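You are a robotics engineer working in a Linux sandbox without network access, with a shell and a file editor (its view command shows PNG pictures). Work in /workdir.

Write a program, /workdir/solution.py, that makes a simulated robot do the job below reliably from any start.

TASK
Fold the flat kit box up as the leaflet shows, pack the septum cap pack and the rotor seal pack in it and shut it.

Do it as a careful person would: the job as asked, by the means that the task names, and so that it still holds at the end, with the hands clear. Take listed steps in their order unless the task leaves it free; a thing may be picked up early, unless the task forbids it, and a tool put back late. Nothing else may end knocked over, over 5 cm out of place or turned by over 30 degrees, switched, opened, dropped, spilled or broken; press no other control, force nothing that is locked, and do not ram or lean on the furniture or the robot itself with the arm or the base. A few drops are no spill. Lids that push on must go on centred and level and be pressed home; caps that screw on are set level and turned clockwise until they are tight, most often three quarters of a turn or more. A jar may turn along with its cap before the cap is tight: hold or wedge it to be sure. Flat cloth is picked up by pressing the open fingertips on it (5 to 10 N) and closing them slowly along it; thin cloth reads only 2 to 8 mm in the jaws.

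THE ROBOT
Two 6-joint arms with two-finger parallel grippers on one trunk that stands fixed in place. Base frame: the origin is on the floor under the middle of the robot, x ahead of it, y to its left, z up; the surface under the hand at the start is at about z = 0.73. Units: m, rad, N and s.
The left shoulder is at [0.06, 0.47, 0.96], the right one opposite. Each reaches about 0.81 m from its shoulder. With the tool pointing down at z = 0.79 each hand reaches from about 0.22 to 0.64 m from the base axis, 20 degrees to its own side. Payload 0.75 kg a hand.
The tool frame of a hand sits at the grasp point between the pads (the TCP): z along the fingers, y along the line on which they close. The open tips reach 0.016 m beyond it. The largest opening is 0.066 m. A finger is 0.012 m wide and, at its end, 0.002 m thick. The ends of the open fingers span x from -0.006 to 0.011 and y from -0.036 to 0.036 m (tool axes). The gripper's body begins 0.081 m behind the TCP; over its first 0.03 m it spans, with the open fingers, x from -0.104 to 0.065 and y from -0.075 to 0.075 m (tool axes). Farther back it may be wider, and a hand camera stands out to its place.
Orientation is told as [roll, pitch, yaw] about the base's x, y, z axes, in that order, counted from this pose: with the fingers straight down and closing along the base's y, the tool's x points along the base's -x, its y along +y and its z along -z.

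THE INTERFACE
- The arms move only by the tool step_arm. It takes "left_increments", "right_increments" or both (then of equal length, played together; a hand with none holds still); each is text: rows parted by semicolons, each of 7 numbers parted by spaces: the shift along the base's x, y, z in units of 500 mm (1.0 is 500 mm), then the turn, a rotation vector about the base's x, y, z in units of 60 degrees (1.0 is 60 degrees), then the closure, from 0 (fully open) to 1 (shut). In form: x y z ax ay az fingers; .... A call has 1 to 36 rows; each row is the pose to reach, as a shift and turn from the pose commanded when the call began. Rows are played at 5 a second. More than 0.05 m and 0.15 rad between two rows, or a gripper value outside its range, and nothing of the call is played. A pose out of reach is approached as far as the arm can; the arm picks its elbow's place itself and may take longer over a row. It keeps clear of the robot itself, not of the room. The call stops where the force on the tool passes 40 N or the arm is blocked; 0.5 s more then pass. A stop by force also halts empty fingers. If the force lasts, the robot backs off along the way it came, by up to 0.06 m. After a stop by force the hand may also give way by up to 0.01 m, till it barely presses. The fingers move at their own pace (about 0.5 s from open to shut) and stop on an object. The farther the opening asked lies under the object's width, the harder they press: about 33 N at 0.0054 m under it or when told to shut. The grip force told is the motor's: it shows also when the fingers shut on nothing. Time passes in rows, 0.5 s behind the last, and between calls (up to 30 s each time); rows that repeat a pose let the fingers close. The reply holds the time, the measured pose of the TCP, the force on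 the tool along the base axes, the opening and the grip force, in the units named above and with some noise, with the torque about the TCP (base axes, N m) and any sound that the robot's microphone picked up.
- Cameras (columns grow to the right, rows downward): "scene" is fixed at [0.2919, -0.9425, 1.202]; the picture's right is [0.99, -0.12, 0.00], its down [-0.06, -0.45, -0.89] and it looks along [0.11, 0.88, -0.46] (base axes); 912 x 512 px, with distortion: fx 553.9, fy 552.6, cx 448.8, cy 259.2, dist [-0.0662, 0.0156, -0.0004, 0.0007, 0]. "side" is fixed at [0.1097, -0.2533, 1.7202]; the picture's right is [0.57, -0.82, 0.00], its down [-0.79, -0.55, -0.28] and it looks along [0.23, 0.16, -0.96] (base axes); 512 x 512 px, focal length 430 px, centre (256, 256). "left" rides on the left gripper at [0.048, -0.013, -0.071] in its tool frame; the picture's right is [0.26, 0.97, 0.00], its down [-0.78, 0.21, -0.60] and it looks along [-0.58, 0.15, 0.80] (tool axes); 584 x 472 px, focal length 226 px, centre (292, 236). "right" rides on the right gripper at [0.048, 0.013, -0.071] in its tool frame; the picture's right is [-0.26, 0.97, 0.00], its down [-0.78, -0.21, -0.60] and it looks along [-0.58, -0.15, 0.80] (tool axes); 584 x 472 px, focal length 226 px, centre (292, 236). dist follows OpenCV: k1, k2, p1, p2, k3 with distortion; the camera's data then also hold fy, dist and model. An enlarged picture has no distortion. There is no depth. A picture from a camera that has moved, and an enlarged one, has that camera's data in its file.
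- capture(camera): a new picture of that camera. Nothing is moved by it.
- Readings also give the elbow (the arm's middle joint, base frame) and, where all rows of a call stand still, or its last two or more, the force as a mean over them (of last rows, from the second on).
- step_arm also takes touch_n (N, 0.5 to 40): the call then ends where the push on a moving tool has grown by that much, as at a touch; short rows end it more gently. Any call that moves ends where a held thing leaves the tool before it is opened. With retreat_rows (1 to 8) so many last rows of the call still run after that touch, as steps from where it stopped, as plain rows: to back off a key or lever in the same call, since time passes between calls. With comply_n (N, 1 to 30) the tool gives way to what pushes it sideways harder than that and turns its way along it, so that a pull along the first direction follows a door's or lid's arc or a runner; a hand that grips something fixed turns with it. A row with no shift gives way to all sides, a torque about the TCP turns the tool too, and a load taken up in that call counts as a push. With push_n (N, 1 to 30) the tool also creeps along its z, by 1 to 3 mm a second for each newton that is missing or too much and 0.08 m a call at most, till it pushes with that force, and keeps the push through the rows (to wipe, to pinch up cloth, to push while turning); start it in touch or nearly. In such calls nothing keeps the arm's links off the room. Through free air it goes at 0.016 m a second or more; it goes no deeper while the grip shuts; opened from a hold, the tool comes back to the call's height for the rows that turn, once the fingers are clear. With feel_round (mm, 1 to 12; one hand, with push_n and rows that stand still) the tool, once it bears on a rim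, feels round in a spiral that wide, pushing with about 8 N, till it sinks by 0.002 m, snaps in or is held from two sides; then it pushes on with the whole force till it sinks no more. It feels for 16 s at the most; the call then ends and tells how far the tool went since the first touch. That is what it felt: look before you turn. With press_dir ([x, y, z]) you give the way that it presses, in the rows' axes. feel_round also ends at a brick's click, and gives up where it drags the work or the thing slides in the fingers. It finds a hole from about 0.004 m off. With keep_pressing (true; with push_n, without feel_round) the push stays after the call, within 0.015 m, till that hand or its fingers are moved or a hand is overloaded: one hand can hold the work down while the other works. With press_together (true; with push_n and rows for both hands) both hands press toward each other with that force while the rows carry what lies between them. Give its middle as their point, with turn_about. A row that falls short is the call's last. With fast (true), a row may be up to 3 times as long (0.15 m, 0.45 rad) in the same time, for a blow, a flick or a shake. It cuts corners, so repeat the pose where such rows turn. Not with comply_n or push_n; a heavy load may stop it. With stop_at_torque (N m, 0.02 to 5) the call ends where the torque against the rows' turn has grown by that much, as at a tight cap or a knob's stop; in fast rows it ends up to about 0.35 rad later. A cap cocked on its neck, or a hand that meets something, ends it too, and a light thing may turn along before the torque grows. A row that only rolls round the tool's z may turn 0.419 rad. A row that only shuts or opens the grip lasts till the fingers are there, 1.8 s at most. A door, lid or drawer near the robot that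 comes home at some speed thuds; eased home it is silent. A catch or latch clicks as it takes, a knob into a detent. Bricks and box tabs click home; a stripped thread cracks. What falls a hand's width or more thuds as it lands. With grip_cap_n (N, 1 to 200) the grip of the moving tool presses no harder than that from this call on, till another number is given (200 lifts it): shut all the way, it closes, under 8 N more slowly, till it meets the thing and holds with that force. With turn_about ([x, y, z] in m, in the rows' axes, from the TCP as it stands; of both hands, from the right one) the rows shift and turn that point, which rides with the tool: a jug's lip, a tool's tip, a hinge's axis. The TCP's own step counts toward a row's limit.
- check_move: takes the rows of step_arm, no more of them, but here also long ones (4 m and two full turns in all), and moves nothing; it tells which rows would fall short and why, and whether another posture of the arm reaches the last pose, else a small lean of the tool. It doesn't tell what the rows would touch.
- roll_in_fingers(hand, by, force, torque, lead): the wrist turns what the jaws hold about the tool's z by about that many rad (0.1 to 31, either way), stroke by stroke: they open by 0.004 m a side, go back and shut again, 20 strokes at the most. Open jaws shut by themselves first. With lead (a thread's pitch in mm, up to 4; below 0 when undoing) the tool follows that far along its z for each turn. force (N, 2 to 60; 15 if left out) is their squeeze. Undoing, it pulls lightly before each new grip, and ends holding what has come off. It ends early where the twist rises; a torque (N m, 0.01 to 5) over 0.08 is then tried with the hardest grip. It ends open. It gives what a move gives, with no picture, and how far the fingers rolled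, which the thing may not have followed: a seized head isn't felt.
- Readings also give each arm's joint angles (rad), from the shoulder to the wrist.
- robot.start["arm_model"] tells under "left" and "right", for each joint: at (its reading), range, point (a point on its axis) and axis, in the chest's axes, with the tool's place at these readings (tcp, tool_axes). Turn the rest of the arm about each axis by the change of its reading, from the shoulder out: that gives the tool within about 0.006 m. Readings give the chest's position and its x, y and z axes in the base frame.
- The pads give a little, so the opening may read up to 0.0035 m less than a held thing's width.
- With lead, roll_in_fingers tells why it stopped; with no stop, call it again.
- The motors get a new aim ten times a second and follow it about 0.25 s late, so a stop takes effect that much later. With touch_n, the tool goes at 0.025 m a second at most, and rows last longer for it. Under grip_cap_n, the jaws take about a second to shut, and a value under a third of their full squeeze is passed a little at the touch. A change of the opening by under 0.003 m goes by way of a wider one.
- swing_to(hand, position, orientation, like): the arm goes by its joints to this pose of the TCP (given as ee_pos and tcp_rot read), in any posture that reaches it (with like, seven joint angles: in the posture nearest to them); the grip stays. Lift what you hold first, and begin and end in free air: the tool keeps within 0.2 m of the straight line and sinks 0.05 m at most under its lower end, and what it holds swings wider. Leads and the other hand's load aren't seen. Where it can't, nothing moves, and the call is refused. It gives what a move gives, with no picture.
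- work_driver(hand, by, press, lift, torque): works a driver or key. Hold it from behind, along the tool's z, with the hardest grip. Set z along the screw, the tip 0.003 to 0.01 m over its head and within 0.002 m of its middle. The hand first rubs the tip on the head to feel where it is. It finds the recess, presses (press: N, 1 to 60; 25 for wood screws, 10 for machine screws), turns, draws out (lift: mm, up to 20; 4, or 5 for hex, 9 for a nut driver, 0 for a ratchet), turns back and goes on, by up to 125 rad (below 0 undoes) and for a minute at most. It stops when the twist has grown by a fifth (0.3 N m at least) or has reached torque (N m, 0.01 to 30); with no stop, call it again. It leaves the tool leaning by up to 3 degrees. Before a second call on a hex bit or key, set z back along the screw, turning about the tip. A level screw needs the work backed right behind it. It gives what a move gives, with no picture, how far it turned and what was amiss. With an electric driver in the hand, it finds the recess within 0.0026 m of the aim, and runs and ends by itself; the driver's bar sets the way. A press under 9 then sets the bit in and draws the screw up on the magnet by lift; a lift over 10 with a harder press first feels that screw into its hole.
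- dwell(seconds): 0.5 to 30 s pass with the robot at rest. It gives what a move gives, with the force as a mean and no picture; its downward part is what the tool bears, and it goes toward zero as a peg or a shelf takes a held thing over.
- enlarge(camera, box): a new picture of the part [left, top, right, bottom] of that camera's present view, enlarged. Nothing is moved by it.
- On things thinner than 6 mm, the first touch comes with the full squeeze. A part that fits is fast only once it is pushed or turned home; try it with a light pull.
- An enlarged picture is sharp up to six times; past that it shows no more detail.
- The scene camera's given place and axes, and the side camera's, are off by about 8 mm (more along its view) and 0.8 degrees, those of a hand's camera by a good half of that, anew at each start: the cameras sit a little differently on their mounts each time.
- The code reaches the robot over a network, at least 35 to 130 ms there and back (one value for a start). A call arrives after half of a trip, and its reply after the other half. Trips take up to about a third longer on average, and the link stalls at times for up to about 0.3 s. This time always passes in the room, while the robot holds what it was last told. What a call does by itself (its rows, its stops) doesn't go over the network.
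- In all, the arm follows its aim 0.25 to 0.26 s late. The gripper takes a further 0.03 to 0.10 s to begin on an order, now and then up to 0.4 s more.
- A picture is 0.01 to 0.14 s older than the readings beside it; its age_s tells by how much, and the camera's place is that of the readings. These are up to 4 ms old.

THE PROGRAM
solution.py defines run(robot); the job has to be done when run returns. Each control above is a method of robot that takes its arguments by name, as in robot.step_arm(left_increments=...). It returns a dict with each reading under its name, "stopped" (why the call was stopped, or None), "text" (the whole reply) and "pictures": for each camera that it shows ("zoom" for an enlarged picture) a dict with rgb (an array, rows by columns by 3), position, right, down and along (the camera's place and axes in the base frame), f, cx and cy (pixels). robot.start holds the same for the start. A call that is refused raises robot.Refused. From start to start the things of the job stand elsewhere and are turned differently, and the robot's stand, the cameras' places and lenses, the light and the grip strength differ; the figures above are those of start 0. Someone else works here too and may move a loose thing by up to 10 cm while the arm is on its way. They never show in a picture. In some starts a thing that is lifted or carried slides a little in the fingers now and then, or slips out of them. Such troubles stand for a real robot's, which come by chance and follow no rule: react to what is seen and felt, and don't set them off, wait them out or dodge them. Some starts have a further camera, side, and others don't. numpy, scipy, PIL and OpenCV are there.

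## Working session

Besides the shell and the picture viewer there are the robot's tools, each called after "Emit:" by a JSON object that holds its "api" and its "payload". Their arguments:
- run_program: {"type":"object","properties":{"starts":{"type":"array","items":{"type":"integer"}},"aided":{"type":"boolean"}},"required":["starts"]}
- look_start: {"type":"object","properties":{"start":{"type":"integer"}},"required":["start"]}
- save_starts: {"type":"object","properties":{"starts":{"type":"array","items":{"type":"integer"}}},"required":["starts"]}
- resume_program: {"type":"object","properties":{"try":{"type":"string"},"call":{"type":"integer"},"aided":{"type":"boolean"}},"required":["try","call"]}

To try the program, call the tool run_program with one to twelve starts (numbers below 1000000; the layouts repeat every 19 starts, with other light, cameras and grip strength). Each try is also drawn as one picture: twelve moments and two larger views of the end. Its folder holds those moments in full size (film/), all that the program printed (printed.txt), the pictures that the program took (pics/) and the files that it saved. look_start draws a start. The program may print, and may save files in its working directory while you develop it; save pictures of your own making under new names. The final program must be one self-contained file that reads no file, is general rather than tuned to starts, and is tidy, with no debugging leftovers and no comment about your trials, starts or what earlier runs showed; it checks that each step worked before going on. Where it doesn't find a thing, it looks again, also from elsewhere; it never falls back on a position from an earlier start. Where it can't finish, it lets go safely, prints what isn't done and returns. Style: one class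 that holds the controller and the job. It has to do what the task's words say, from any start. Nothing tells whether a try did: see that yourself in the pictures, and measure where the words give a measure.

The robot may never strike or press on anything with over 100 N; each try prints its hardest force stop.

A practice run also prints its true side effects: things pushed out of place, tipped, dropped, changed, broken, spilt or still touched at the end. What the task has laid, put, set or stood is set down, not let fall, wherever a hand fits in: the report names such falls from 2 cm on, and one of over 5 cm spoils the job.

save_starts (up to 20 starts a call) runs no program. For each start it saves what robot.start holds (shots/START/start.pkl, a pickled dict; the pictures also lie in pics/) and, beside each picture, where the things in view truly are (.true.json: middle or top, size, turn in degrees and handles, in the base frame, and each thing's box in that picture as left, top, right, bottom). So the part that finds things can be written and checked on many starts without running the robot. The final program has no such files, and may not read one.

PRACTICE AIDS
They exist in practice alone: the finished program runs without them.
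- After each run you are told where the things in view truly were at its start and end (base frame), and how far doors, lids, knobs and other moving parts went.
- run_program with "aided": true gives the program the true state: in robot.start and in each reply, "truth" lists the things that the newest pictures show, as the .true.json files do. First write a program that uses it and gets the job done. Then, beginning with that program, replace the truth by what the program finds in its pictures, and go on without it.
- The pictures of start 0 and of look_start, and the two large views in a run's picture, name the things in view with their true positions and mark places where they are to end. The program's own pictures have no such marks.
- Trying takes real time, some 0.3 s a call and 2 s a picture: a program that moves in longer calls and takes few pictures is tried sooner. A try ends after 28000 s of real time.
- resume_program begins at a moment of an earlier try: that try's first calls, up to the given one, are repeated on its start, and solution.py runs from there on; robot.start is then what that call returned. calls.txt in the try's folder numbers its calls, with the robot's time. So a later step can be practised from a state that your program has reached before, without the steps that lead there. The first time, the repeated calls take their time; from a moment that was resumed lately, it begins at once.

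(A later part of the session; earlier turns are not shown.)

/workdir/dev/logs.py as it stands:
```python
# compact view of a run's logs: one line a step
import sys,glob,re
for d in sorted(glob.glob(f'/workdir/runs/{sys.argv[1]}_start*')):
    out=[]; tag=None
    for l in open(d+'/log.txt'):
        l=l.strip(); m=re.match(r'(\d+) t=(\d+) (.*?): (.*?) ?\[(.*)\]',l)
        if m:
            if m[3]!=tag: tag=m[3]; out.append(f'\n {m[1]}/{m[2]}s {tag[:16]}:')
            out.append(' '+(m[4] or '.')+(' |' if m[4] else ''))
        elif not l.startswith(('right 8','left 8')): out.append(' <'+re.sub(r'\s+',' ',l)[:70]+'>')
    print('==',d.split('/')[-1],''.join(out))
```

Emit:
{"api": "run_program", "payload": {"starts": [1,3,5,10,17,18], "aided": true}}

```text
start 1: the program ran to its end; ended at 601 s after 334 calls; force stops 3, the hardest at 44 N; side effects: none; picture: runs/055_start1/film.png
truly, at the start (base frame, m): flat kit box middle [0.268, -0.072, 0.731], turned -156.0 degrees; septum cap pack middle [0.282, 0.207, 0.742], turned -74.0 degrees; flat kit box inside top [0.269, -0.073, 0.733], turned -156.0 degrees; rotor seal pack middle [0.413, 0.157, 0.741], turned -144.0 degrees; flat kit box left side middle [0.365, -0.03, 0.731], turned to -0.0 degrees (shut 90.0, open 0.0); flat kit box left back ear middle [0.403, -0.117, 0.731], turned to 0.0 degrees (shut 90.0, open 0.0); flat kit box back wall middle [0.307, -0.16, 0.731], turned to -0.0 degrees (shut 90.0, open 0.0); flat kit box left front ear middle [0.326, 0.06, 0.731], turned to -0.0 degrees (shut 90.0, open 0.0); flat kit box front wall middle [0.23, 0.016, 0.731], turned to -0.0 degrees (shut 90.0, open 0.0); flat kit box left lid wing middle [0.431, -0.207, 0.731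], turned to 0.0 degrees (shut 90.0, open 0.0); flat kit box wall top middle [0.219, 0.041, 0.731], turned to -0.0 degrees (shut 90.0, open 0.0); flat kit box lid middle [0.343, -0.243, 0.731], turned to 0.0 degrees (shut 90.0, open 0.0); flat kit box right side middle [0.172, -0.114, 0.731], turned to 0.0 degrees (shut 90.0, open 0.0); flat kit box right back ear middle [0.21, -0.201, 0.731], turned to 0.0 degrees (shut 90.0, open 0.0); flat kit box inner wall middle [0.208, 0.066, 0.731], turned to 0.0 degrees (shut 90.0, open 0.0); flat kit box right front ear middle [0.133, -0.025, 0.731], turned to -0.0 degrees (shut 90.0, open 0.0)
truly, at the end (base frame, m): flat kit box middle [0.341, -0.028, 0.732], turned -177.0 degrees; septum cap pack middle [0.578, 0.182, 0.742], turned 0.0 degrees; flat kit box inside top [0.341, -0.03, 0.733], turned -177.0 degrees; rotor seal pack middle [0.473, 0.179, 0.741], turned -35.0 degrees; flat kit box lid flap middle [0.357, -0.3, 0.732], turned to 0.1 degrees (shut 90.0, open 0.0); flat kit box lid middle [0.352, -0.214, 0.732], turned to -0.0 degrees (shut 90.0, open 0.0); flat kit box right lid wing middle [0.257, -0.223, 0.732], turned to 0.1 degrees (shut 90.0, open 0.0); flat kit box left lid wing middle [0.447, -0.211, 0.732], turned to 0.1 degrees (shut 90.0, open 0.0); flat kit box right back ear middle [0.286, -0.112, 0.758], turned to 64.3 degrees (shut 90.0, open 0.0); flat kit box inner wall middle [0.335, 0.071, 0.787], turned to 72.8 degrees (shut 90.0, open 0.0); flat kit box back wall middle [0.346, -0.124, 0.732], turned to 0.0 degrees (shut 90.0, open 0.0); flat kit box left back ear middle [0.405, -0.104, 0.758], turned to 64.1 degrees (shut 90.0, open 0.0); flat kit box wall top middle [0.334, 0.082,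 0.765], turned to 11.8 degrees (shut 90.0, open 0.0); flat kit box front wall middle [0.335, 0.062, 0.747], turned to 39.5 degrees (shut 90.0, open 0.0); leaflet middle [0.61, -0.239, 0.863], turned -103.0 degrees; flat kit box left front ear middle [0.392, 0.049, 0.759], turned to 79.3 degrees (shut 90.0, open 0.0)
truly, parts that move: flat kit box left side turns from 90 (shut) to 0 (open) degrees: -0 at the start, -0 to 149.8 on the way, 83.2 at the end; flat kit box left back ear turns from 90 (shut) to 0 (open) degrees: 0 at the start, -37 to 151.5 on the way, 64.1 at the end; flat kit box back wall turns from 90 (shut) to 0 (open) degrees: -0 at the start, -0.7 to 0.7 on the way, 0 at the end; flat kit box left front ear turns from 90 (shut) to 0 (open) degrees: -0 at the start, -37.1 to 150.9 on the way, 79.3 at the end; flat kit box front wall turns from 90 (shut) to 0 (open) degrees: -0 at the start, -0.2 to 94.7 on the way, 39.5 at the end; flat kit box left lid wing turns from 90 (shut) to 0 (open) degrees: 0 at the start, 0 to 0.3 on the way, 0.1 at the end; flat kit box wall top turns from 90 (shut) to 0 (open) degrees: -0 at the start, -0.2 to 27.8 on the way, 11.8 at the end; flat kit box lid turns from 90 (shut) to 0 (open) degrees: 0 at the start, -0.6 to 0.9 on the way, -0 at the end

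start 3: the program ran to its end; ended at 644 s after 361 calls; force stops 2, the hardest at 40 N; side effects: none; picture: runs/055_start3/film.png
truly, at the start (base frame, m): flat kit box middle [0.435, -0.11, 0.731], turned -158.0 degrees; septum cap pack middle [0.421, 0.172, 0.742], turned -133.0 degrees; flat kit box inside top [0.436, -0.112, 0.733], turned -158.0 degrees; rotor seal pack middle [0.609, 0.12, 0.741], turned -55.0 degrees; flat kit box inner wall middle [0.379, 0.029, 0.731], turned to 0.0 degrees (shut 90.0, open 0.0); flat kit box right side middle [0.338, -0.15, 0.731], turned to -0.0 degrees (shut 90.0, open 0.0); flat kit box wall top middle [0.389, 0.004, 0.731], turned to -0.0 degrees (shut 90.0, open 0.0); flat kit box right front ear middle [0.301, -0.059, 0.731], turned to -0.0 degrees (shut 90.0, open 0.0); flat kit box right back ear middle [0.374, -0.238, 0.731], turned to 0.0 degrees (shut 90.0, open 0.0); flat kit box left front ear middle [0.497, 0.02, 0.731], turned to -0.0 degrees (shut 90.0, open 0.0); flat kit box front wall middle [0.399, -0.021, 0.731], turned to -0.0 degrees (shut 90.0, open 0.0); flat kit box back wall middle [0.471, -0.199, 0.731], turned to -0.0 degrees (shut 90.0, open 0.0); flat kit box right lid wing middle [0.419, -0.321, 0.731], turned to 0.0 degrees (shut 90.0, open 0.0); flat kit box lid middle [0.506, -0.283, 0.731], turned to -0.0 degrees (shut 90.0, open 0.0); flat kit box left side middle [0.533, -0.07, 0.731], turned to -0.0 degrees (shut 90.0, open 0.0); flat kit box left back ear middle [0.569, -0.158, 0.731], turned to 0.0 degrees (shut 90.0, open 0.0)
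truly, at the end (base frame, m): flat kit box middle [0.336, -0.035, 0.731], turned -179.0 degrees; septum cap pack middle [0.472, 0.177, 0.742], turned 90.0 degrees; flat kit box inside top [0.336, -0.037, 0.733], turned -179.0 degrees; rotor seal pack middle [0.609, 0.12, 0.741], turned -55.0 degrees; flat kit box lid flap middle [0.34, -0.307, 0.732], turned to 0.2 degrees (shut 90.0, open 0.0); flat kit box lid middle [0.339, -0.221, 0.732], turned to -0.0 degrees (shut 90.0, open 0.0); flat kit box right lid wing middle [0.243, -0.226, 0.732], turned to 0.3 degrees (shut 90.0, open 0.0); flat kit box left lid wing middle [0.434, -0.223, 0.732], turned to 0.2 degrees (shut 90.0, open 0.0); flat kit box right back ear middle [0.278, -0.114, 0.757], turned to 67.8 degrees (shut 90.0, open 0.0); flat kit box back wall middle [0.337, -0.131, 0.732], turned to 0.0 degrees (shut 90.0, open 0.0); flat kit box left back ear middle [0.398, -0.112, 0.76], turned to 68.6 degrees (shut 90.0, open 0.0); flat kit box wall top middle [0.334, 0.07, 0.771], turned to 8.4 degrees (shut 90.0, open 0.0); flat kit box inner wall middle [0.335, 0.055, 0.791], turned to 75.2 degrees (shut 90.0, open 0.0); flat kit box front wall middle [0.335, 0.052, 0.75], turned to 49.4 degrees (shut 90.0, open 0.0); flat kit box left front ear middle [0.393, 0.039, 0.76], turned to 79.1 degrees (shut 90.0, open 0.0); flat kit box right front ear middle [0.28, 0.036, 0.758], turned to 83.2 degrees (shut 90.0, open 0.0)
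truly, parts that move: flat kit box inner wall turns from 90 (shut) to 0 (open) degrees: 0 at the start, 0 to 128.4 on the way, 75.2 at the end; flat kit box right side turns from 90 (shut) to 0 (open) degrees: -0 at the start, -0 to 159.9 on the way, 85.4 at the end; flat kit box wall top turns from 90 (shut) to 0 (open) degrees: -0 at the start, -2.1 to 25.9 on the way, 8.4 at the end; flat kit box right front ear turns from 90 (shut) to 0 (open) degrees: -0 at the start, -74.2 to 151.7 on the way, 83.2 at the end; flat kit box right back ear turns from 90 (shut) to 0 (open) degrees: 0 at the start, -74.1 to 150.1 on the way, 67.8 at the end; flat kit box left front ear turns from 90 (shut) to 0 (open) degrees: -0 at the start, -32.4 to 150.9 on the way, 79.1 at the end; flat kit box front wall turns from 90 (shut) to 0 (open) degrees: -0 at the start, -0.2 to 92.4 on the way, 49.4 at the end; flat kit box back wall turns from 90 (shut) to 0 (open) degrees: -0 at the start, -0.8 to 8 on the way, 0 at the end

start 5: the program ran to its end; ended at 683 s after 399 calls; force stops 5, the hardest at 46 N; side effects: none; picture: runs/055_start5/film.png
truly, at the start (base frame, m): flat kit box middle [0.384, -0.14, 0.731], turned -175.0 degrees; septum cap pack middle [0.327, 0.1, 0.742], turned 64.0 degrees; flat kit box inside top [0.384, -0.141, 0.733], turned -175.0 degrees; rotor seal pack middle [0.436, 0.144, 0.741], turned 30.0 degrees; flat kit box inner wall middle [0.37, 0.01, 0.731], turned to 0.0 degrees (shut 90.0, open 0.0); flat kit box back wall middle [0.393, -0.235, 0.731], turned to -0.0 degrees (shut 90.0, open 0.0); flat kit box wall top middle [0.373, -0.017, 0.731], turned to -0.0 degrees (shut 90.0, open 0.0); flat kit box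 right back ear middle [0.288, -0.244, 0.731], turned to 0.0 degrees (shut 90.0, open 0.0); flat kit box right side middle [0.279, -0.149, 0.731], turned to -0.0 degrees (shut 90.0, open 0.0); flat kit box front wall middle [0.375, -0.044, 0.731], turned to -0.0 degrees (shut 90.0, open 0.0); flat kit box left front ear middle [0.48, -0.033, 0.731], turned to -0.0 degrees (shut 90.0, open 0.0); flat kit box left back ear middle [0.498, -0.225, 0.731], turned to 0.0 degrees (shut 90.0, open 0.0); flat kit box left side middle [0.489, -0.13, 0.731], turned to -0.0 degrees (shut 90.0, open 0.0); flat kit box lid middle [0.402, -0.325, 0.731], turned to -0.0 degrees (shut 90.0, open 0.0); flat kit box right lid wing middle [0.307, -0.337, 0.731], turned to 0.0 degrees (shut 90.0, open 0.0); flat kit box right front ear middle [0.27, -0.052, 0.731], turned to -0.0 degrees (shut 90.0, open 0.0)
truly, at the end (base frame, m): flat kit box middle [0.332, -0.034, 0.731], turned -176.0 degrees; septum cap pack middle [0.574, 0.183, 0.742], turned 1.0 degrees; flat kit box inside top [0.332, -0.036, 0.733], turned -176.0 degrees; rotor seal pack middle [0.467, 0.183, 0.741], turned -34.0 degrees; flat kit box lid flap middle [0.353, -0.306, 0.732], turned to 0.1 degrees (shut 90.0, open 0.0); flat kit box lid middle [0.346, -0.22, 0.732], turned to -0.0 degrees (shut 90.0, open 0.0); flat kit box right lid wing middle [0.252, -0.23, 0.732], turned to 0.2 degrees (shut 90.0, open 0.0); flat kit box left lid wing middle [0.441, -0.216, 0.732], turned to 0.2 degrees (shut 90.0, open 0.0); flat kit box right back ear middle [0.277, -0.119, 0.759], turned to 64.9 degrees (shut 90.0, open 0.0); flat kit box back wall middle [0.339, -0.13, 0.732], turned to 0.0 degrees (shut 90.0, open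 0.0); flat kit box left back ear middle [0.398, -0.109, 0.759], turned to 65.3 degrees (shut 90.0, open 0.0); flat kit box inner wall middle [0.324, 0.06, 0.793], turned to 72.9 degrees (shut 90.0, open 0.0); flat kit box wall top middle [0.324, 0.071, 0.771], turned to -0.4 degrees (shut 90.0, open 0.0); flat kit box front wall middle [0.325, 0.053, 0.75], turned to 49.2 degrees (shut 90.0, open 0.0); flat kit box left front ear middle [0.382, 0.043, 0.759], turned to 81.0 degrees (shut 90.0, open 0.0); flat kit box right front ear middle [0.269, 0.035, 0.76], turned to 79.2 degrees (shut 90.0, open 0.0)
truly, parts that move: flat kit box inner wall turns from 90 (shut) to 0 (open) degrees: 0 at the start, 0 to 126.8 on the way, 72.9 at the end; flat kit box back wall turns from 90 (shut) to 0 (open) degrees: -0 at the start, -0.7 to 1.4 on the way, 0 at the end; flat kit box wall top turns from 90 (shut) to 0 (open) degrees: -0 at the start, -6.4 to 21 on the way, -0.4 at the end; flat kit box right back ear turns from 90 (shut) to 0 (open) degrees: 0 at the start, -41.8 to 149.8 on the way, 64.9 at the end; flat kit box right side turns from 90 (shut) to 0 (open) degrees: -0 at the start, -0 to 149.9 on the way, 80.4 at the end; flat kit box front wall turns from 90 (shut) to 0 (open) degrees: -0 at the start, -0.2 to 93.7 on the way, 49.2 at the end; flat kit box left front ear turns from 90 (shut) to 0 (open) degrees: -0 at the start, -23.7 to 153.5 on the way, 81 at the end; flat kit box left back ear turns from 90 (shut) to 0 (open) degrees: 0 at the start, -23.6 to 150 on the way, 65.3 at the end

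start 10: the program ran to its end; ended at 617 s after 352 calls; force stops 0; side effects: none; picture: runs/055_start10/film.png
truly, at the start (base frame, m): flat kit box middle [0.459, -0.098, 0.731], turned -159.0 degrees; septum cap pack middle [0.424, 0.173, 0.742], turned -160.0 degrees; flat kit box inside top [0.46, -0.1, 0.733], turned -159.0 degrees; rotor seal pack middle [0.634, 0.172, 0.741], turned -68.0 degrees; flat kit box right side middle [0.361, -0.136, 0.731], turned to -0.0 degrees (shut 90.0, open 0.0); flat kit box right front ear middle [0.326, -0.045, 0.731], turned to -0.0 degrees (shut 90.0, open 0.0); flat kit box right back ear middle [0.395, -0.225, 0.731], turned to 0.0 degrees (shut 90.0, open 0.0); flat kit box front wall middle [0.425, -0.009, 0.731], turned to -0.0 degrees (shut 90.0, open 0.0); flat kit box wall top middle [0.415, 0.016, 0.731], turned to -0.0 degrees (shut 90.0, open 0.0); flat kit box back wall middle [0.494, -0.188, 0.731], turned to -0.0 degrees (shut 90.0, open 0.0); flat kit box inner wall middle [0.405, 0.042, 0.731], turned to 0.0 degrees (shut 90.0, open 0.0); flat kit box right lid wing middle [0.439, -0.309, 0.731], turned to 0.0 degrees (shut 90.0, open 0.0); flat kit box lid middle [0.526, -0.272, 0.731], turned to -0.0 degrees (shut 90.0, open 0.0); flat kit box left side middle [0.558, -0.06, 0.731], turned to -0.0 degrees (shut 90.0, open 0.0); flat kit box left front ear middle [0.523, 0.03, 0.731], turned to -0.0 degrees (shut 90.0, open 0.0); flat kit box left back ear middle [0.592, -0.149, 0.731], turned to 0.0 degrees (shut 90.0, open 0.0)
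truly, at the end (base frame, m): flat kit box middle [0.329, -0.042, 0.732], turned -174.0 degrees; septum cap pack middle [0.473, 0.179, 0.742], turned 89.0 degrees; flat kit box inside top [0.329, -0.044, 0.733], turned -174.0 degrees; rotor seal pack middle [0.634, 0.172, 0.741], turned -68.0 degrees; flat kit box lid flap middle [0.356, -0.313, 0.732], turned to 0.2 degrees (shut 90.0, open 0.0); flat kit box lid middle [0.348, -0.227, 0.732], turned to -0.0 degrees (shut 90.0, open 0.0); flat kit box right lid wing middle [0.253, -0.24, 0.732], turned to 0.1 degrees (shut 90.0, open 0.0); flat kit box left lid wing middle [0.443, -0.221, 0.732], turned to 0.2 degrees (shut 90.0, open 0.0); flat kit box right back ear middle [0.277, -0.124, 0.759], turned to 72.5 degrees (shut 90.0, open 0.0); flat kit box back wall middle [0.339, -0.137, 0.732], turned to 0.0 degrees (shut 90.0, open 0.0); flat kit box left back ear middle [0.397, -0.11, 0.76], turned to 76.2 degrees (shut 90.0, open 0.0); flat kit box inner wall middle [0.32, 0.053, 0.794], turned to 69.3 degrees (shut 90.0, open 0.0); flat kit box wall top middle [0.319, 0.062, 0.771], turned to 0.8 degrees (shut 90.0, open 0.0); flat kit box front wall middle [0.32, 0.045, 0.75], turned to 49.4 degrees (shut 90.0, open 0.0); flat kit box left front ear middle [0.379, 0.037, 0.76], turned to 78.9 degrees (shut 90.0, open 0.0); flat kit box right side middle [0.244, -0.051, 0.755], turned to 80.2 degrees (shut 90.0, open 0.0)
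truly, parts that move: flat kit box right side turns from 90 (shut) to 0 (open) degrees: -0 at the start, -0 to 159.5 on the way, 80.2 at the end; flat kit box right front ear turns from 90 (shut) to 0 (open) degrees: -0 at the start, -72.3 to 151.7 on the way, 79.4 at the end; flat kit box right back ear turns from 90 (shut) to 0 (open) degrees: 0 at the start, -72.3 to 151.5 on the way, 72.5 at the end; flat kit box front wall turns from 90 (shut) to 0 (open) degrees: -0 at the start, -0.2 to 94.2 on the way, 49.4 at the end; flat kit box wall top turns from 90 (shut) to 0 (open) degrees: -0 at the start, -4.7 to 17.6 on the way, 0.8 at the end; flat kit box back wall turns from 90 (shut) to 0 (open) degrees: -0 at the start, -0.8 to 2.4 on the way, 0 at the end; flat kit box inner wall turns from 90 (shut) to 0 (open) degrees: 0 at the start, 0 to 123 on the way, 69.3 at the end; flat kit box right lid wing turns from 90 (shut) to 0 (open) degrees: 0 at the start, 0 to 0.2 on the way, 0.1 at the end

start 17: the program ran to its end; ended at 644 s after 378 calls; force stops 2, the hardest at 40 N; side effects: none; picture: runs/055_start17/film.png
truly, at the start (base frame, m): flat kit box middle [0.353, -0.066, 0.731], turned -174.0 degrees; septum cap pack middle [0.425, 0.221, 0.742], turned -114.0 degrees; flat kit box inside top [0.353, -0.068, 0.733], turned -174.0 degrees; rotor seal pack middle [0.517, 0.133, 0.741], turned 91.0 degrees; flat kit box back wall middle [0.363, -0.162, 0.731], turned to -0.0 degrees (shut 90.0, open 0.0); flat kit box right back ear middle [0.258, -0.172, 0.731], turned to 0.0 degrees (shut 90.0, open 0.0); flat kit box right side middle [0.248, -0.078, 0.731], turned to 0.0 degrees (shut 90.0, open 0.0); flat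 kit box inner wall middle [0.337, 0.083, 0.731], turned to 0.0 degrees (shut 90.0, open 0.0); flat kit box lid middle [0.373, -0.252, 0.731], turned to -0.0 degrees (shut 90.0, open 0.0); flat kit box right lid wing middle [0.278, -0.265, 0.731], turned to 0.0 degrees (shut 90.0, open 0.0); flat kit box left back ear middle [0.468, -0.15, 0.731], turned to 0.0 degrees (shut 90.0, open 0.0); flat kit box wall top middle [0.34, 0.056, 0.731], turned to -0.0 degrees (shut 90.0, open 0.0); flat kit box left side middle [0.458, -0.055, 0.731], turned to -0.0 degrees (shut 90.0, open 0.0); flat kit box front wall middle [0.343, 0.029, 0.731], turned to -0.0 degrees (shut 90.0, open 0.0); flat kit box right front ear middle [0.238, 0.019, 0.731], turned to -0.0 degrees (shut 90.0, open 0.0); flat kit box left lid wing middle [0.468, -0.244, 0.731], turned to 0.0 degrees (shut 90.0, open 0.0)
truly, at the end (base frame, m): flat kit box middle [0.337, -0.009, 0.732], turned -179.0 degrees; septum cap pack middle [0.425, 0.221, 0.742], turned -114.0 degrees; flat kit box inside top [0.337, -0.011, 0.733], turned -179.0 degrees; rotor seal pack middle [0.571, 0.182, 0.741], turned 0.0 degrees; flat kit box lid flap middle [0.343, -0.282, 0.732], turned to 0.2 degrees (shut 90.0, open 0.0); flat kit box lid middle [0.341, -0.196, 0.732], turned to -0.0 degrees (shut 90.0, open 0.0); flat kit box right lid wing middle [0.246, -0.201, 0.732], turned to 0.2 degrees (shut 90.0, open 0.0); flat kit box left lid wing middle [0.436, -0.196, 0.732], turned to 0.2 degrees (shut 90.0, open 0.0); flat kit box inner wall middle [0.335, 0.082, 0.794], turned to 62.4 degrees (shut 90.0, open 0.0); flat kit box wall top middle [0.334, 0.094, 0.772], turned to 13.9 degrees (shut 90.0, open 0.0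); flat kit box back wall middle [0.339, -0.105, 0.732], turned to -0.0 degrees (shut 90.0, open 0.0); flat kit box right back ear middle [0.282, -0.084, 0.757], turned to 78.6 degrees (shut 90.0, open 0.0); flat kit box left back ear middle [0.396, -0.082, 0.758], turned to 77.8 degrees (shut 90.0, open 0.0); flat kit box front wall middle [0.335, 0.078, 0.75], turned to 50.1 degrees (shut 90.0, open 0.0); flat kit box left front ear middle [0.39, 0.064, 0.758], turned to 82.9 degrees (shut 90.0, open 0.0); flat kit box right front ear middle [0.281, 0.06, 0.757], turned to 84.6 degrees (shut 90.0, open 0.0)
truly, parts that move: flat kit box back wall turns from 90 (shut) to 0 (open) degrees: -0 at the start, -0.7 to 10.1 on the way, -0 at the end; flat kit box right back ear turns from 90 (shut) to 0 (open) degrees: 0 at the start, -75.9 to 151.8 on the way, 78.6 at the end; flat kit box right side turns from 90 (shut) to 0 (open) degrees: 0 at the start, 0 to 160.6 on the way, 86.8 at the end; flat kit box inner wall turns from 90 (shut) to 0 (open) degrees: 0 at the start, 0 to 143.4 on the way, 62.4 at the end; flat kit box lid turns from 90 (shut) to 0 (open) degrees: -0 at the start, -0.3 to 0.9 on the way, -0 at the end; flat kit box right lid wing turns from 90 (shut) to 0 (open) degrees: 0 at the start, 0 to 0.2 on the way, 0.2 at the end; flat kit box left back ear turns from 90 (shut) to 0 (open) degrees: 0 at the start, -28.5 to 150.5 on the way, 77.8 at the end; flat kit box wall top turns from 90 (shut) to 0 (open) degrees: -0 at the start, -0.2 to 33.4 on the way, 13.9 at the end

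start 18: the program ran to its end; ended at 650 s after 351 calls; force stops 3, the hardest at 40 N; side effects: none; picture: runs/055_start18/film.png
truly, at the start (base frame, m): flat kit box middle [0.43, -0.132, 0.731], turned -155.0 degrees; septum cap pack middle [0.432, 0.195, 0.742], turned -142.0 degrees; flat kit box inside top [0.43, -0.133, 0.733], turned -155.0 degrees; rotor seal pack middle [0.567, 0.091, 0.741], turned -169.0 degrees; flat kit box right front ear middle [0.293, -0.088, 0.731], turned to -0.0 degrees (shut 90.0, open 0.0); flat kit box right side middle [0.334, -0.176, 0.731], turned to -0.0 degrees (shut 90.0, open 0.0); flat kit box front wall middle [0.389, -0.045, 0.731], turned to -0.0 degrees (shut 90.0, open 0.0); flat kit box wall top middle [0.378, -0.02, 0.731], turned to -0.0 degrees (shut 90.0, open 0.0); flat kit box inner wall middle [0.367, 0.005, 0.731], turned to 0.0 degrees (shut 90.0, open 0.0); flat kit box right back ear middle [0.374, -0.262, 0.731], turned to 0.0 degrees (shut 90.0, open 0.0); flat kit box back wall middle [0.47, -0.219, 0.731], turned to -0.0 degrees (shut 90.0, open 0.0); flat kit box left front ear middle [0.485, 0.001, 0.731], turned to -0.0 degrees (shut 90.0, open 0.0); flat kit box left side middle [0.526, -0.087, 0.731], turned to -0.0 degrees (shut 90.0, open 0.0); flat kit box left back ear middle [0.565, -0.174, 0.731], turned to 0.0 degrees (shut 90.0, open 0.0); flat kit box right lid wing middle [0.423, -0.343, 0.731], turned to 0.0 degrees (shut 90.0, open 0.0); flat kit box lid middle [0.508, -0.301, 0.731], turned to -0.0 degrees (shut 90.0, open 0.0)
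truly, at the end (base frame, m): flat kit box middle [0.341, -0.019, 0.732], turned -179.0 degrees; septum cap pack middle [0.469, 0.177, 0.742], turned 90.0 degrees; flat kit box inside top [0.341, -0.021, 0.733], turned -179.0 degrees; rotor seal pack middle [0.578, 0.179, 0.741], turned 90.0 degrees; flat kit box lid flap middle [0.345, -0.292, 0.732], turned to 0.3 degrees (shut 90.0, open 0.0); flat kit box lid middle [0.344, -0.206, 0.732], turned to -0.0 degrees (shut 90.0, open 0.0); flat kit box right lid wing middle [0.249, -0.21, 0.732], turned to 0.2 degrees (shut 90.0, open 0.0); flat kit box left lid wing middle [0.439, -0.207, 0.732], turned to 0.3 degrees (shut 90.0, open 0.0); flat kit box inner wall middle [0.34, 0.071, 0.792], turned to 71.4 degrees (shut 90.0, open 0.0); flat kit box wall top middle [0.339, 0.085, 0.771], turned to 10.2 degrees (shut 90.0, open 0.0); flat kit box right back ear middle [0.284, -0.096, 0.758], turned to 73.2 degrees (shut 90.0, open 0.0); flat kit box back wall middle [0.343, -0.115, 0.732], turned to -0.0 degrees (shut 90.0, open 0.0); flat kit box left back ear middle [0.402, -0.094, 0.759], turned to 73.7 degrees (shut 90.0, open 0.0); flat kit box front wall middle [0.34, 0.068, 0.75], turned to 49.4 degrees (shut 90.0, open 0.0); flat kit box right front ear middle [0.285, 0.052, 0.758], turned to 82.0 degrees (shut 90.0, open 0.0); flat kit box left front ear middle [0.397, 0.055, 0.76], turned to 79.4 degrees (shut 90.0, open 0.0)
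truly, parts that move: flat kit box right front ear turns from 90 (shut) to 0 (open) degrees: -0 at the start, -69.4 to 151.5 on the way, 82 at the end; flat kit box right side turns from 90 (shut) to 0 (open) degrees: -0 at the start, -0 to 158.5 on the way, 84 at the end; flat kit box front wall turns from 90 (shut) to 0 (open) degrees: -0 at the start, -0.2 to 93.5 on the way, 49.4 at the end; flat kit box wall top turns from 90 (shut) to 0 (open) degrees: -0 at the start, -1.6 to 24 on the way, 10.2 at the end; flat kit box inner wall turns from 90 (shut) to 0 (open) degrees: 0 at the start, 0 to 127.2 on the way, 71.4 at the end; flat kit box right back ear turns from 90 (shut) to 0 (open) degrees: 0 at the start, -69.3 to 152.3 on the way, 73.2 at the end; flat kit box back wall turns from 90 (shut) to 0 (open) degrees: -0 at the start, -0.8 to 0.7 on the way, -0 at the end; flat kit box left front ear turns from 90 (shut) to 0 (open) degrees: -0 at the start, -29.6 to 150.3 on the way, 79.4 at the end
```

```bash
cd /workdir; python dev/logs.py 055 | cut -c1-300
```

```text
== 055_start1 
 41/81s survey: .
 51/100s move the septum : .
 61/120s move the rotor s: .
 78/144s far side up: . fs=12 | . fs=88 ffe=-28 fbe=-28 |
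 125/216s near side up: . ns=18 | ns=89 nfe=-36 nbe=-36 |
 159/270s far back ear in: . fbe=80 |
 184/331s near back ear in: nbe=79 |
 197/362s far front ear in: ffe=79 |
 209/393s near front ear i: nfe=79 |
 219/411s front: in=10 | top=3 in=33 | front=43 in=31 fs=83 ns=83 | <FAIL row 1 (left hand): 40 N (th fold_front/roll_front/insist> front=50 in=44 fs=80 fbe=77 ns=80 | <TEXT 279 left hand out of reach, approached as far as the arm can: row> <FAIL out of reach fold_front/roll_front> <TEXT 280 left ha
== 055_start10 
 41/76s survey: .
 52/106s move the septum : .
 64/124s far side up: . . fs=14 | fs=86 ffe=-22 fbe=-22 |
 110/198s near side up: . ns=19 | ns=90 nfe=-38 nbe=-38 |
 146/253s far back ear in: . fbe=80 |
 171/313s near back ear in: nbe=80 |
 184/345s far front ear in: ffe=79 |
 196/376s near front ear i: nfe=80 |
 206/395s front: in=14 | in=36 | front=47 in=30 fs=82 ns=84 | <TEXT 242 left hand out of reach, approached as far as the arm can: row> <FAIL out of reach fold_front/roll_front> front=49 top=5 in=68 nbe=78 | <TEXT 268 left hand out of reach, approached as far as the arm can: row> <FAIL out of reach f
== 055_start17 
 41/78s survey: .
 51/101s move the rotor s: .
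 63/116s far side up: . fs=5 | fs=19 | . fs=85 ffe=-15 fbe=-15 |
 122/204s near side up: . ns=18 | . ns=89 nfe=-38 nbe=-38 |
 169/271s far back ear in: . fbe=79 |
 194/330s near back ear in: nbe=80 |
 207/361s far front ear in: ffe=79 |
 219/391s near front ear i: nfe=79 | <FAIL row 10 (left hand): 40 N (t fold_front/crease>
 236/417s front: in=6 | top=4 in=33 | front=46 top=2 in=27 fs=80 ns=83 | <FAIL row 3 (left hand): 40 N (th fold_front/roll_front> front=50 top=12 in=71 ffe=81 nfe=82 | <TEXT 302 stopped in row 6 (left hand): the held thing left the tool; t> front=21 in=80 fs=82 ffe=77 nfe=79 | fs=85 | front=46 top=8
== 055_start18 
 41/76s survey: .
 52/106s move the septum : .
 62/128s move the rotor s: .
 74/147s far side up: . fs=4 | fs=18 | fs=85 ffe=-17 fbe=-17 |
 121/223s near side up: . ns=6 | ns=90 nfe=-37 nbe=-37 |
 158/283s far back ear in: . fbe=80 |
 183/344s near back ear in: nbe=80 |
 196/376s far front ear in: ffe=79 |
 208/408s near front ear i: nfe=80 | <FAIL row 11 (left hand): 40 N (t fold_front/crease>
 225/436s front: in=11 | in=35 | front=47 in=30 fs=81 ns=84 nfe=81 | <TEXT 264 left hand out of reach, approached as far as the arm can: row> <FAIL out of reach fold_front/roll_front> <TEXT 265 left hand out of reach, approached as far as the arm can: row> front=50 top=9 in=74 nbe=78 | <FAIL row 16 
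== 055_start3 
 41/76s survey: .
 52/105s move the septum : .
 64/124s far side up: . fs=8 | fs=87 ffe=-24 fbe=-24 |
 101/184s near side up: . ns=9 | ns=90 nfe=-38 nbe=-38 |
 137/242s far back ear in: . fbe=80 |
 162/303s near back ear in: nbe=79 |
 175/335s far front ear in: ffe=79 |
 187/366s near front ear i: nfe=80 | <FAIL row 11 (left hand): 40 N (t fold_front/crease>
 204/396s front: in=13 | top=3 in=31 | front=48 in=27 fs=82 ns=84 nfe=81 | <TEXT 236 stopped in row 6 (left hand): the held thing left the tool; t> <TEXT 243 left hand out of reach, approached as far as the arm can: row> <FAIL out of reach fold_front/roll_front> front=51 top=9 in=74 fs=87 ffe=85 ns=
== 055_start5 
 41/77s survey: .
 51/100s move the septum : .
 61/120s move the rotor s: .
 73/136s far side up: . fs=16 | fs=84 ffe=-12 fbe=-12 |
 109/194s near side up: . ns=18 | <FAIL row 1 (right hand): 40 N (t fold_side/turn_over/insist> ns=87 nfe=-19 nbe=-19 |
 151/256s far back ear in: . fbe=79 |
 176/318s near back ear in: nbe=79 | <FAIL row 4 (right hand): 46 N (t fold_ear/travel>
 192/341s far front ear in: . ffe=81 |
 217/403s near front ear i: nfe=79 | <FAIL row 11 (left hand): 40 N (t fold_front/crease>
 234/430s front: in=13 | in=33 | front=46 in=30 fs=81 ns=82 | <FAIL row 2 (left hand): 44 N (th fold_front/roll_front> front=50 top=2 in=65 fbe=72 nfe=81 nbe=73 | fs=84 | <FAIL row 2 (left hand): 44 N (th fold_front/roll_front> top=7 in=73 fs=80 fbe=66 nbe=67 | <TEXT 332 stopped in row 6 (left hand)
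```

```bash
cd /workdir; wc -l src/*.py dev/*.py; cat src/head.py
```

```text
   220 src/arms.py
   180 src/head.py
   442 src/steps.py
   122 dev/aid.py
    84 dev/box.py
    21 dev/cal1.py
    33 dev/cal2.py
    14 dev/crstat.py
    99 dev/ctl.py
    34 dev/dry.py
    33 dev/exp.py
     5 dev/id1.py
    26 dev/id2.py
    15 dev/id3.py
   176 dev/job.py
   138 dev/lib.py
     9 dev/loc.py
    11 dev/logs.py
    12 dev/mont.py
     7 dev/qe.py
     8 dev/showlook.py
   141 dev/sim.py
     4 dev/t1.py
     5 dev/t2.py
    10 dev/t3.py
    14 dev/t4.py
     6 dev/t5.py
     3 dev/t6.py
    16 dev/topv.py
    12 dev/topv2.py
  1900 total
"""Folds the flat kit box, packs it and shuts it.

Lengths are in mm, angles in degrees (joints in rad), forces in N. The world frame is the
robot's base frame with z counted from the table. The box frame lies in the middle of the box's
floor, with x toward the far side wall and y toward the front wall. A "way" is a dict with any
of: p (middle of the fingertips), R (tool axes), gap (opening), force (wrench that the hand is
to exert), speed (mm/s) and rows (least duration).
"""
from functools import partial
from itertools import permutations

import cv2
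import numpy as np
from scipy import ndimage
from scipy.optimize import least_squares
from scipy.spatial.transform import Rotation

HANDS = ("left", "right")
TABLE = np.array([0.0, 0.0, 730.0])
UP = np.array([0.0, 0.0, 1.0])

# The arms.
SIDE = {"left": 1, "right": -1}
SHOULDER = {hand: np.array([60.0, 470.0 * SIDE[hand], 230.0]) for hand in HANDS}
UPPER_ARM, FOREARM, ELBOW_OFFSET = np.hypot(300, 60), 300.0, np.arctan2(60, 300)
TIP = np.array([2.5, 0.0, 16.0])                    # fingertips from the TCP
WRIST_TO_TIP = TIP + [0, 0, 199.7]
TOOL_DOWN = np.diag([-1.0, 1.0, -1.0])
LOWEST = np.array([-3.0, -1.76, 0.4, -3.0, 0.25, -3.0])
HIGHEST = np.array([3.0, 1.17, 3.05, 3.0, 2.15, 3.0])
STIFFNESS = np.array([43, 265, 227, 78, 37, 10.4]) * 1000.0     # N mm / rad
DEAD_BAND = np.array([2, 11, 10, 4, 6, 4]) / 1000.0             # rad lost to friction
OPEN, GAP_STEP = 66.0, 3.25                         # smaller steps would open the jaws first
HAND_HULL = np.array([(x, side * y, -z) for side in (1, -1) for x, y, z in (
    (25, 75, 88), (-25, 75, 88), (25, 75, 125), (-25, 75, 125), (65, 28, 85), (-110, 23, 113))])
PLATFORM_X, PLATFORM_Z = 196.0, 120.0               # the robot's own stand, with a margin
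# Likely size of an arm's errors: joint zeros, camera shift and turn, shoulder shift and tilt.
ARM_ERRORS = np.r_[0.03, 0.012, 0.012, [0.05] * 3, [4.0] * 3, [0.008] * 3, [5.0] * 3, [0.008] * 2]

# The blank: for each panel its parent, a point of its hinge, its outward way and its outline.
CARD = 3.0


def mirrored(half):
    return half + [(-x, y) for x, y in half[::-1]]


PANELS = {
    "floor": (None, (0, 0), (0, 0), mirrored([(81.5, -71.7), (81.5, 71.6)])),
    "front wall": ("floor", (0, 71.6), (0, 1), mirrored([(81.5, 71.6), (83, 78), (83, 119.8)])),
    "wall top": ("front wall", (0, 119.8), (0, 1), mirrored([(78.5, 119.8), (78.5, 126.3)])),
    "inner wall": ("wall top", (0, 126.3), (0, 1), mirrored(
        [(78.5, 126.3), (76, 173), (63, 173), (60.5, 176), (29, 176), (27, 173)])),
    "back wall": ("floor", (0, -71.7), (0, -1), mirrored([(81, -119.5), (81, -71.7)])),
    "lid": ("back wall", (0, -119.5), (0, -1), mirrored([(77, -252.4), (77, -119.5)])),
    "flap": ("lid", (0, -252.4), (0, -1), mirrored([(60, -291), (71.5, -252.4)])),
}
for end, sign in (("far", 1), ("near", -1)):
    for part, parent, hinge, outward, outline in (
        ("side", "floor", (81.5, -32), (1, 0),
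         [(81.5, -68.2), (129.3, -68.2), (129.3, 68.2), (81.5, 68.2)]),
        ("front ear", f"{end} side", (106, 68.2), (0, 1),
         [(84.5, 68.2), (127.5, 68.2), (127.5, 108.5), (118, 128), (84.5, 128)]),
        ("back ear", f"{end} side", (106, -68.2), (0, -1),
         [(84.5, -123), (117.5, -123), (127.5, -103), (127.5, -68.2), (84.5, -68.2)]),
        ("wing", "lid", (76.7, -200), (1, 0),
         [(76.7, -245), (116, -230), (116, -169), (108, -153), (100, -141.5), (91, -132),
          (83, -126.5), (76.7, -126)]),
    ):
        PANELS[f"{end} {part}"] = (parent, (sign * hinge[0], hinge[1]),
                                   (sign * outward[0], outward[1]),
                                   [(sign * x, y) for x, y in outline][::sign])
# From hinge to free edge, for the panels that have to be raised off the table.
WIDTH = {"far side": 47.8, "near side": 47.8, "far wing": 39.3, "near wing": 39.3,
         "flap": 38.6, "inner wall": 46.7}

# The packs: length, width and height, and their places in the box.
PACKS = {"septum cap pack": (90, 48, 24), "rotor seal pack": (78, 42, 22)}
PACK_PLACE = {"septum cap pack": 30.0, "rotor seal pack": -32.0}


def sin(angle):
    return np.sin(np.radians(angle))


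def cos(angle):
    return np.cos(np.radians(angle))


def wrapped(angle, period=360.0):
    return (angle + period / 2) % period - period / 2


def rotation(vector):
    return Rotation.from_rotvec(vector).as_matrix()


def rotation_vector(matrix):
    return Rotation.from_matrix(matrix).as_rotvec()


def about_z(rad):
    c, s = np.cos(rad), np.sin(rad)
    return np.array([[c, -s, 0], [s, c, 0], [0, 0, 1]])


def about_y(rad):
    c, s = np.cos(rad), np.sin(rad)
    return np.array([[c, 0, s], [0, 1, 0], [-s, 0, c]])


def yawed(angle):
    return about_z(np.radians(angle))


def placed(frame, points):
    """Points of a frame (x, y, yaw) on the table, in the world."""
    return np.asarray(points, float) @ yawed(frame[2]).T + [frame[0], frame[1], 0]


def carried(way, frame, goal):
    """The way as it is once the frame has gone to the goal and taken it along."""
    turn = yawed(goal[2] - frame[2])
    return dict(way, p=turn @ (way["p"] - [*frame[:2], 0]) + [*goal[:2], 0], R=turn @ way["R"])


def between(keys, step):
    """Tuples of values from key to key, at most a step apart."""
    keys = np.array(keys, float)
    values = [keys[0]]
    for a, b in zip(keys, keys[1:]):
        values += list(np.linspace(a, b, int(np.ceil(np.abs(b - a).max() / step)) + 1)[1:])
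    return values


def free_edge(width, angle):
    """Lower corner of a raised panel's free edge: distance beyond the hinge, and height."""
    return np.array([width * cos(angle) + CARD / 2 * sin(angle),
                     width * sin(angle) + CARD / 2 * (1 - cos(angle))])


def forward(hand, q, errors=np.zeros(17)):
    """Fingertip place and tool axes at these joint readings."""
    q, turn = q + errors[:6], -SIDE[hand]
    waist = about_z(turn * q[0])
    forearm = waist @ about_y(q[1] + q[2])
    R = forearm @ about_z(turn * q[3]) @ about_y(q[4]) @ about_z(turn * q[5])
    p = (waist @ about_y(q[1] + ELBOW_OFFSET)[:, 2] * UPPER_ARM + forearm[:, 2] * FOREARM
         + R @ WRIST_TO_TIP)
    tilt = rotation([*errors[15:17], 0])
    return SHOULDER[hand] + errors[12:15] + tilt @ p, tilt @ R


def inverse(hand, p, R, errors):
    """Joint readings for this fingertip place and these tool axes; None if out of reach."""
    tilt, turn = rotation([*errors[15:17], 0]), -SIDE[hand]
    R = tilt.T @ R
    wrist = tilt.T @ (p - errors[12:15] - SHOULDER[hand]) - R @ WRIST_TO_TIP
    c = (wrist @ wrist - UPPER_ARM ** 2 - FOREARM ** 2) / (2 * UPPER_ARM * FOREARM)
    if abs(c) > 1:
        return None
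    bend, waist = np.arccos(c), np.arctan2(wrist[1], wrist[0])
    upper = (np.arctan2(np.hypot(*wrist[:2]), wrist[2])
             - np.arctan2(FOREARM * np.sin(bend), UPPER_ARM + FOREARM * c))
    M = (about_z(waist) @ about_y(upper + bend)).T @ R
    return np.array([turn * waist, upper - ELBOW_OFFSET, bend + ELBOW_OFFSET,
                     turn * np.arctan2(M[1, 2], M[0, 2]), np.arccos(np.clip(M[2, 2], -1, 1)),
                     turn * np.arctan2(M[2, 1], -M[2, 0])]) - errors[:6]


def jacobian(hand, q):
    p, R = forward(hand, q)
    moved = [forward(hand, q + step) for step in np.eye(6) * 1e-5]
    return np.array([np.r_[a - p, rotation_vector(b @ R.T)] for a, b in moved]).T / 1e-5


def sag(q):
    """How far gravity pulls the joints off their aim."""
    upper, fore = np.sin(q[1] + ELBOW_OFFSET), np.sin(q[1] + q[2])
    return np.array([0, 0.018 * upper + 0.009 * fore, 0.003 * fore, 0, 0, 0])
```

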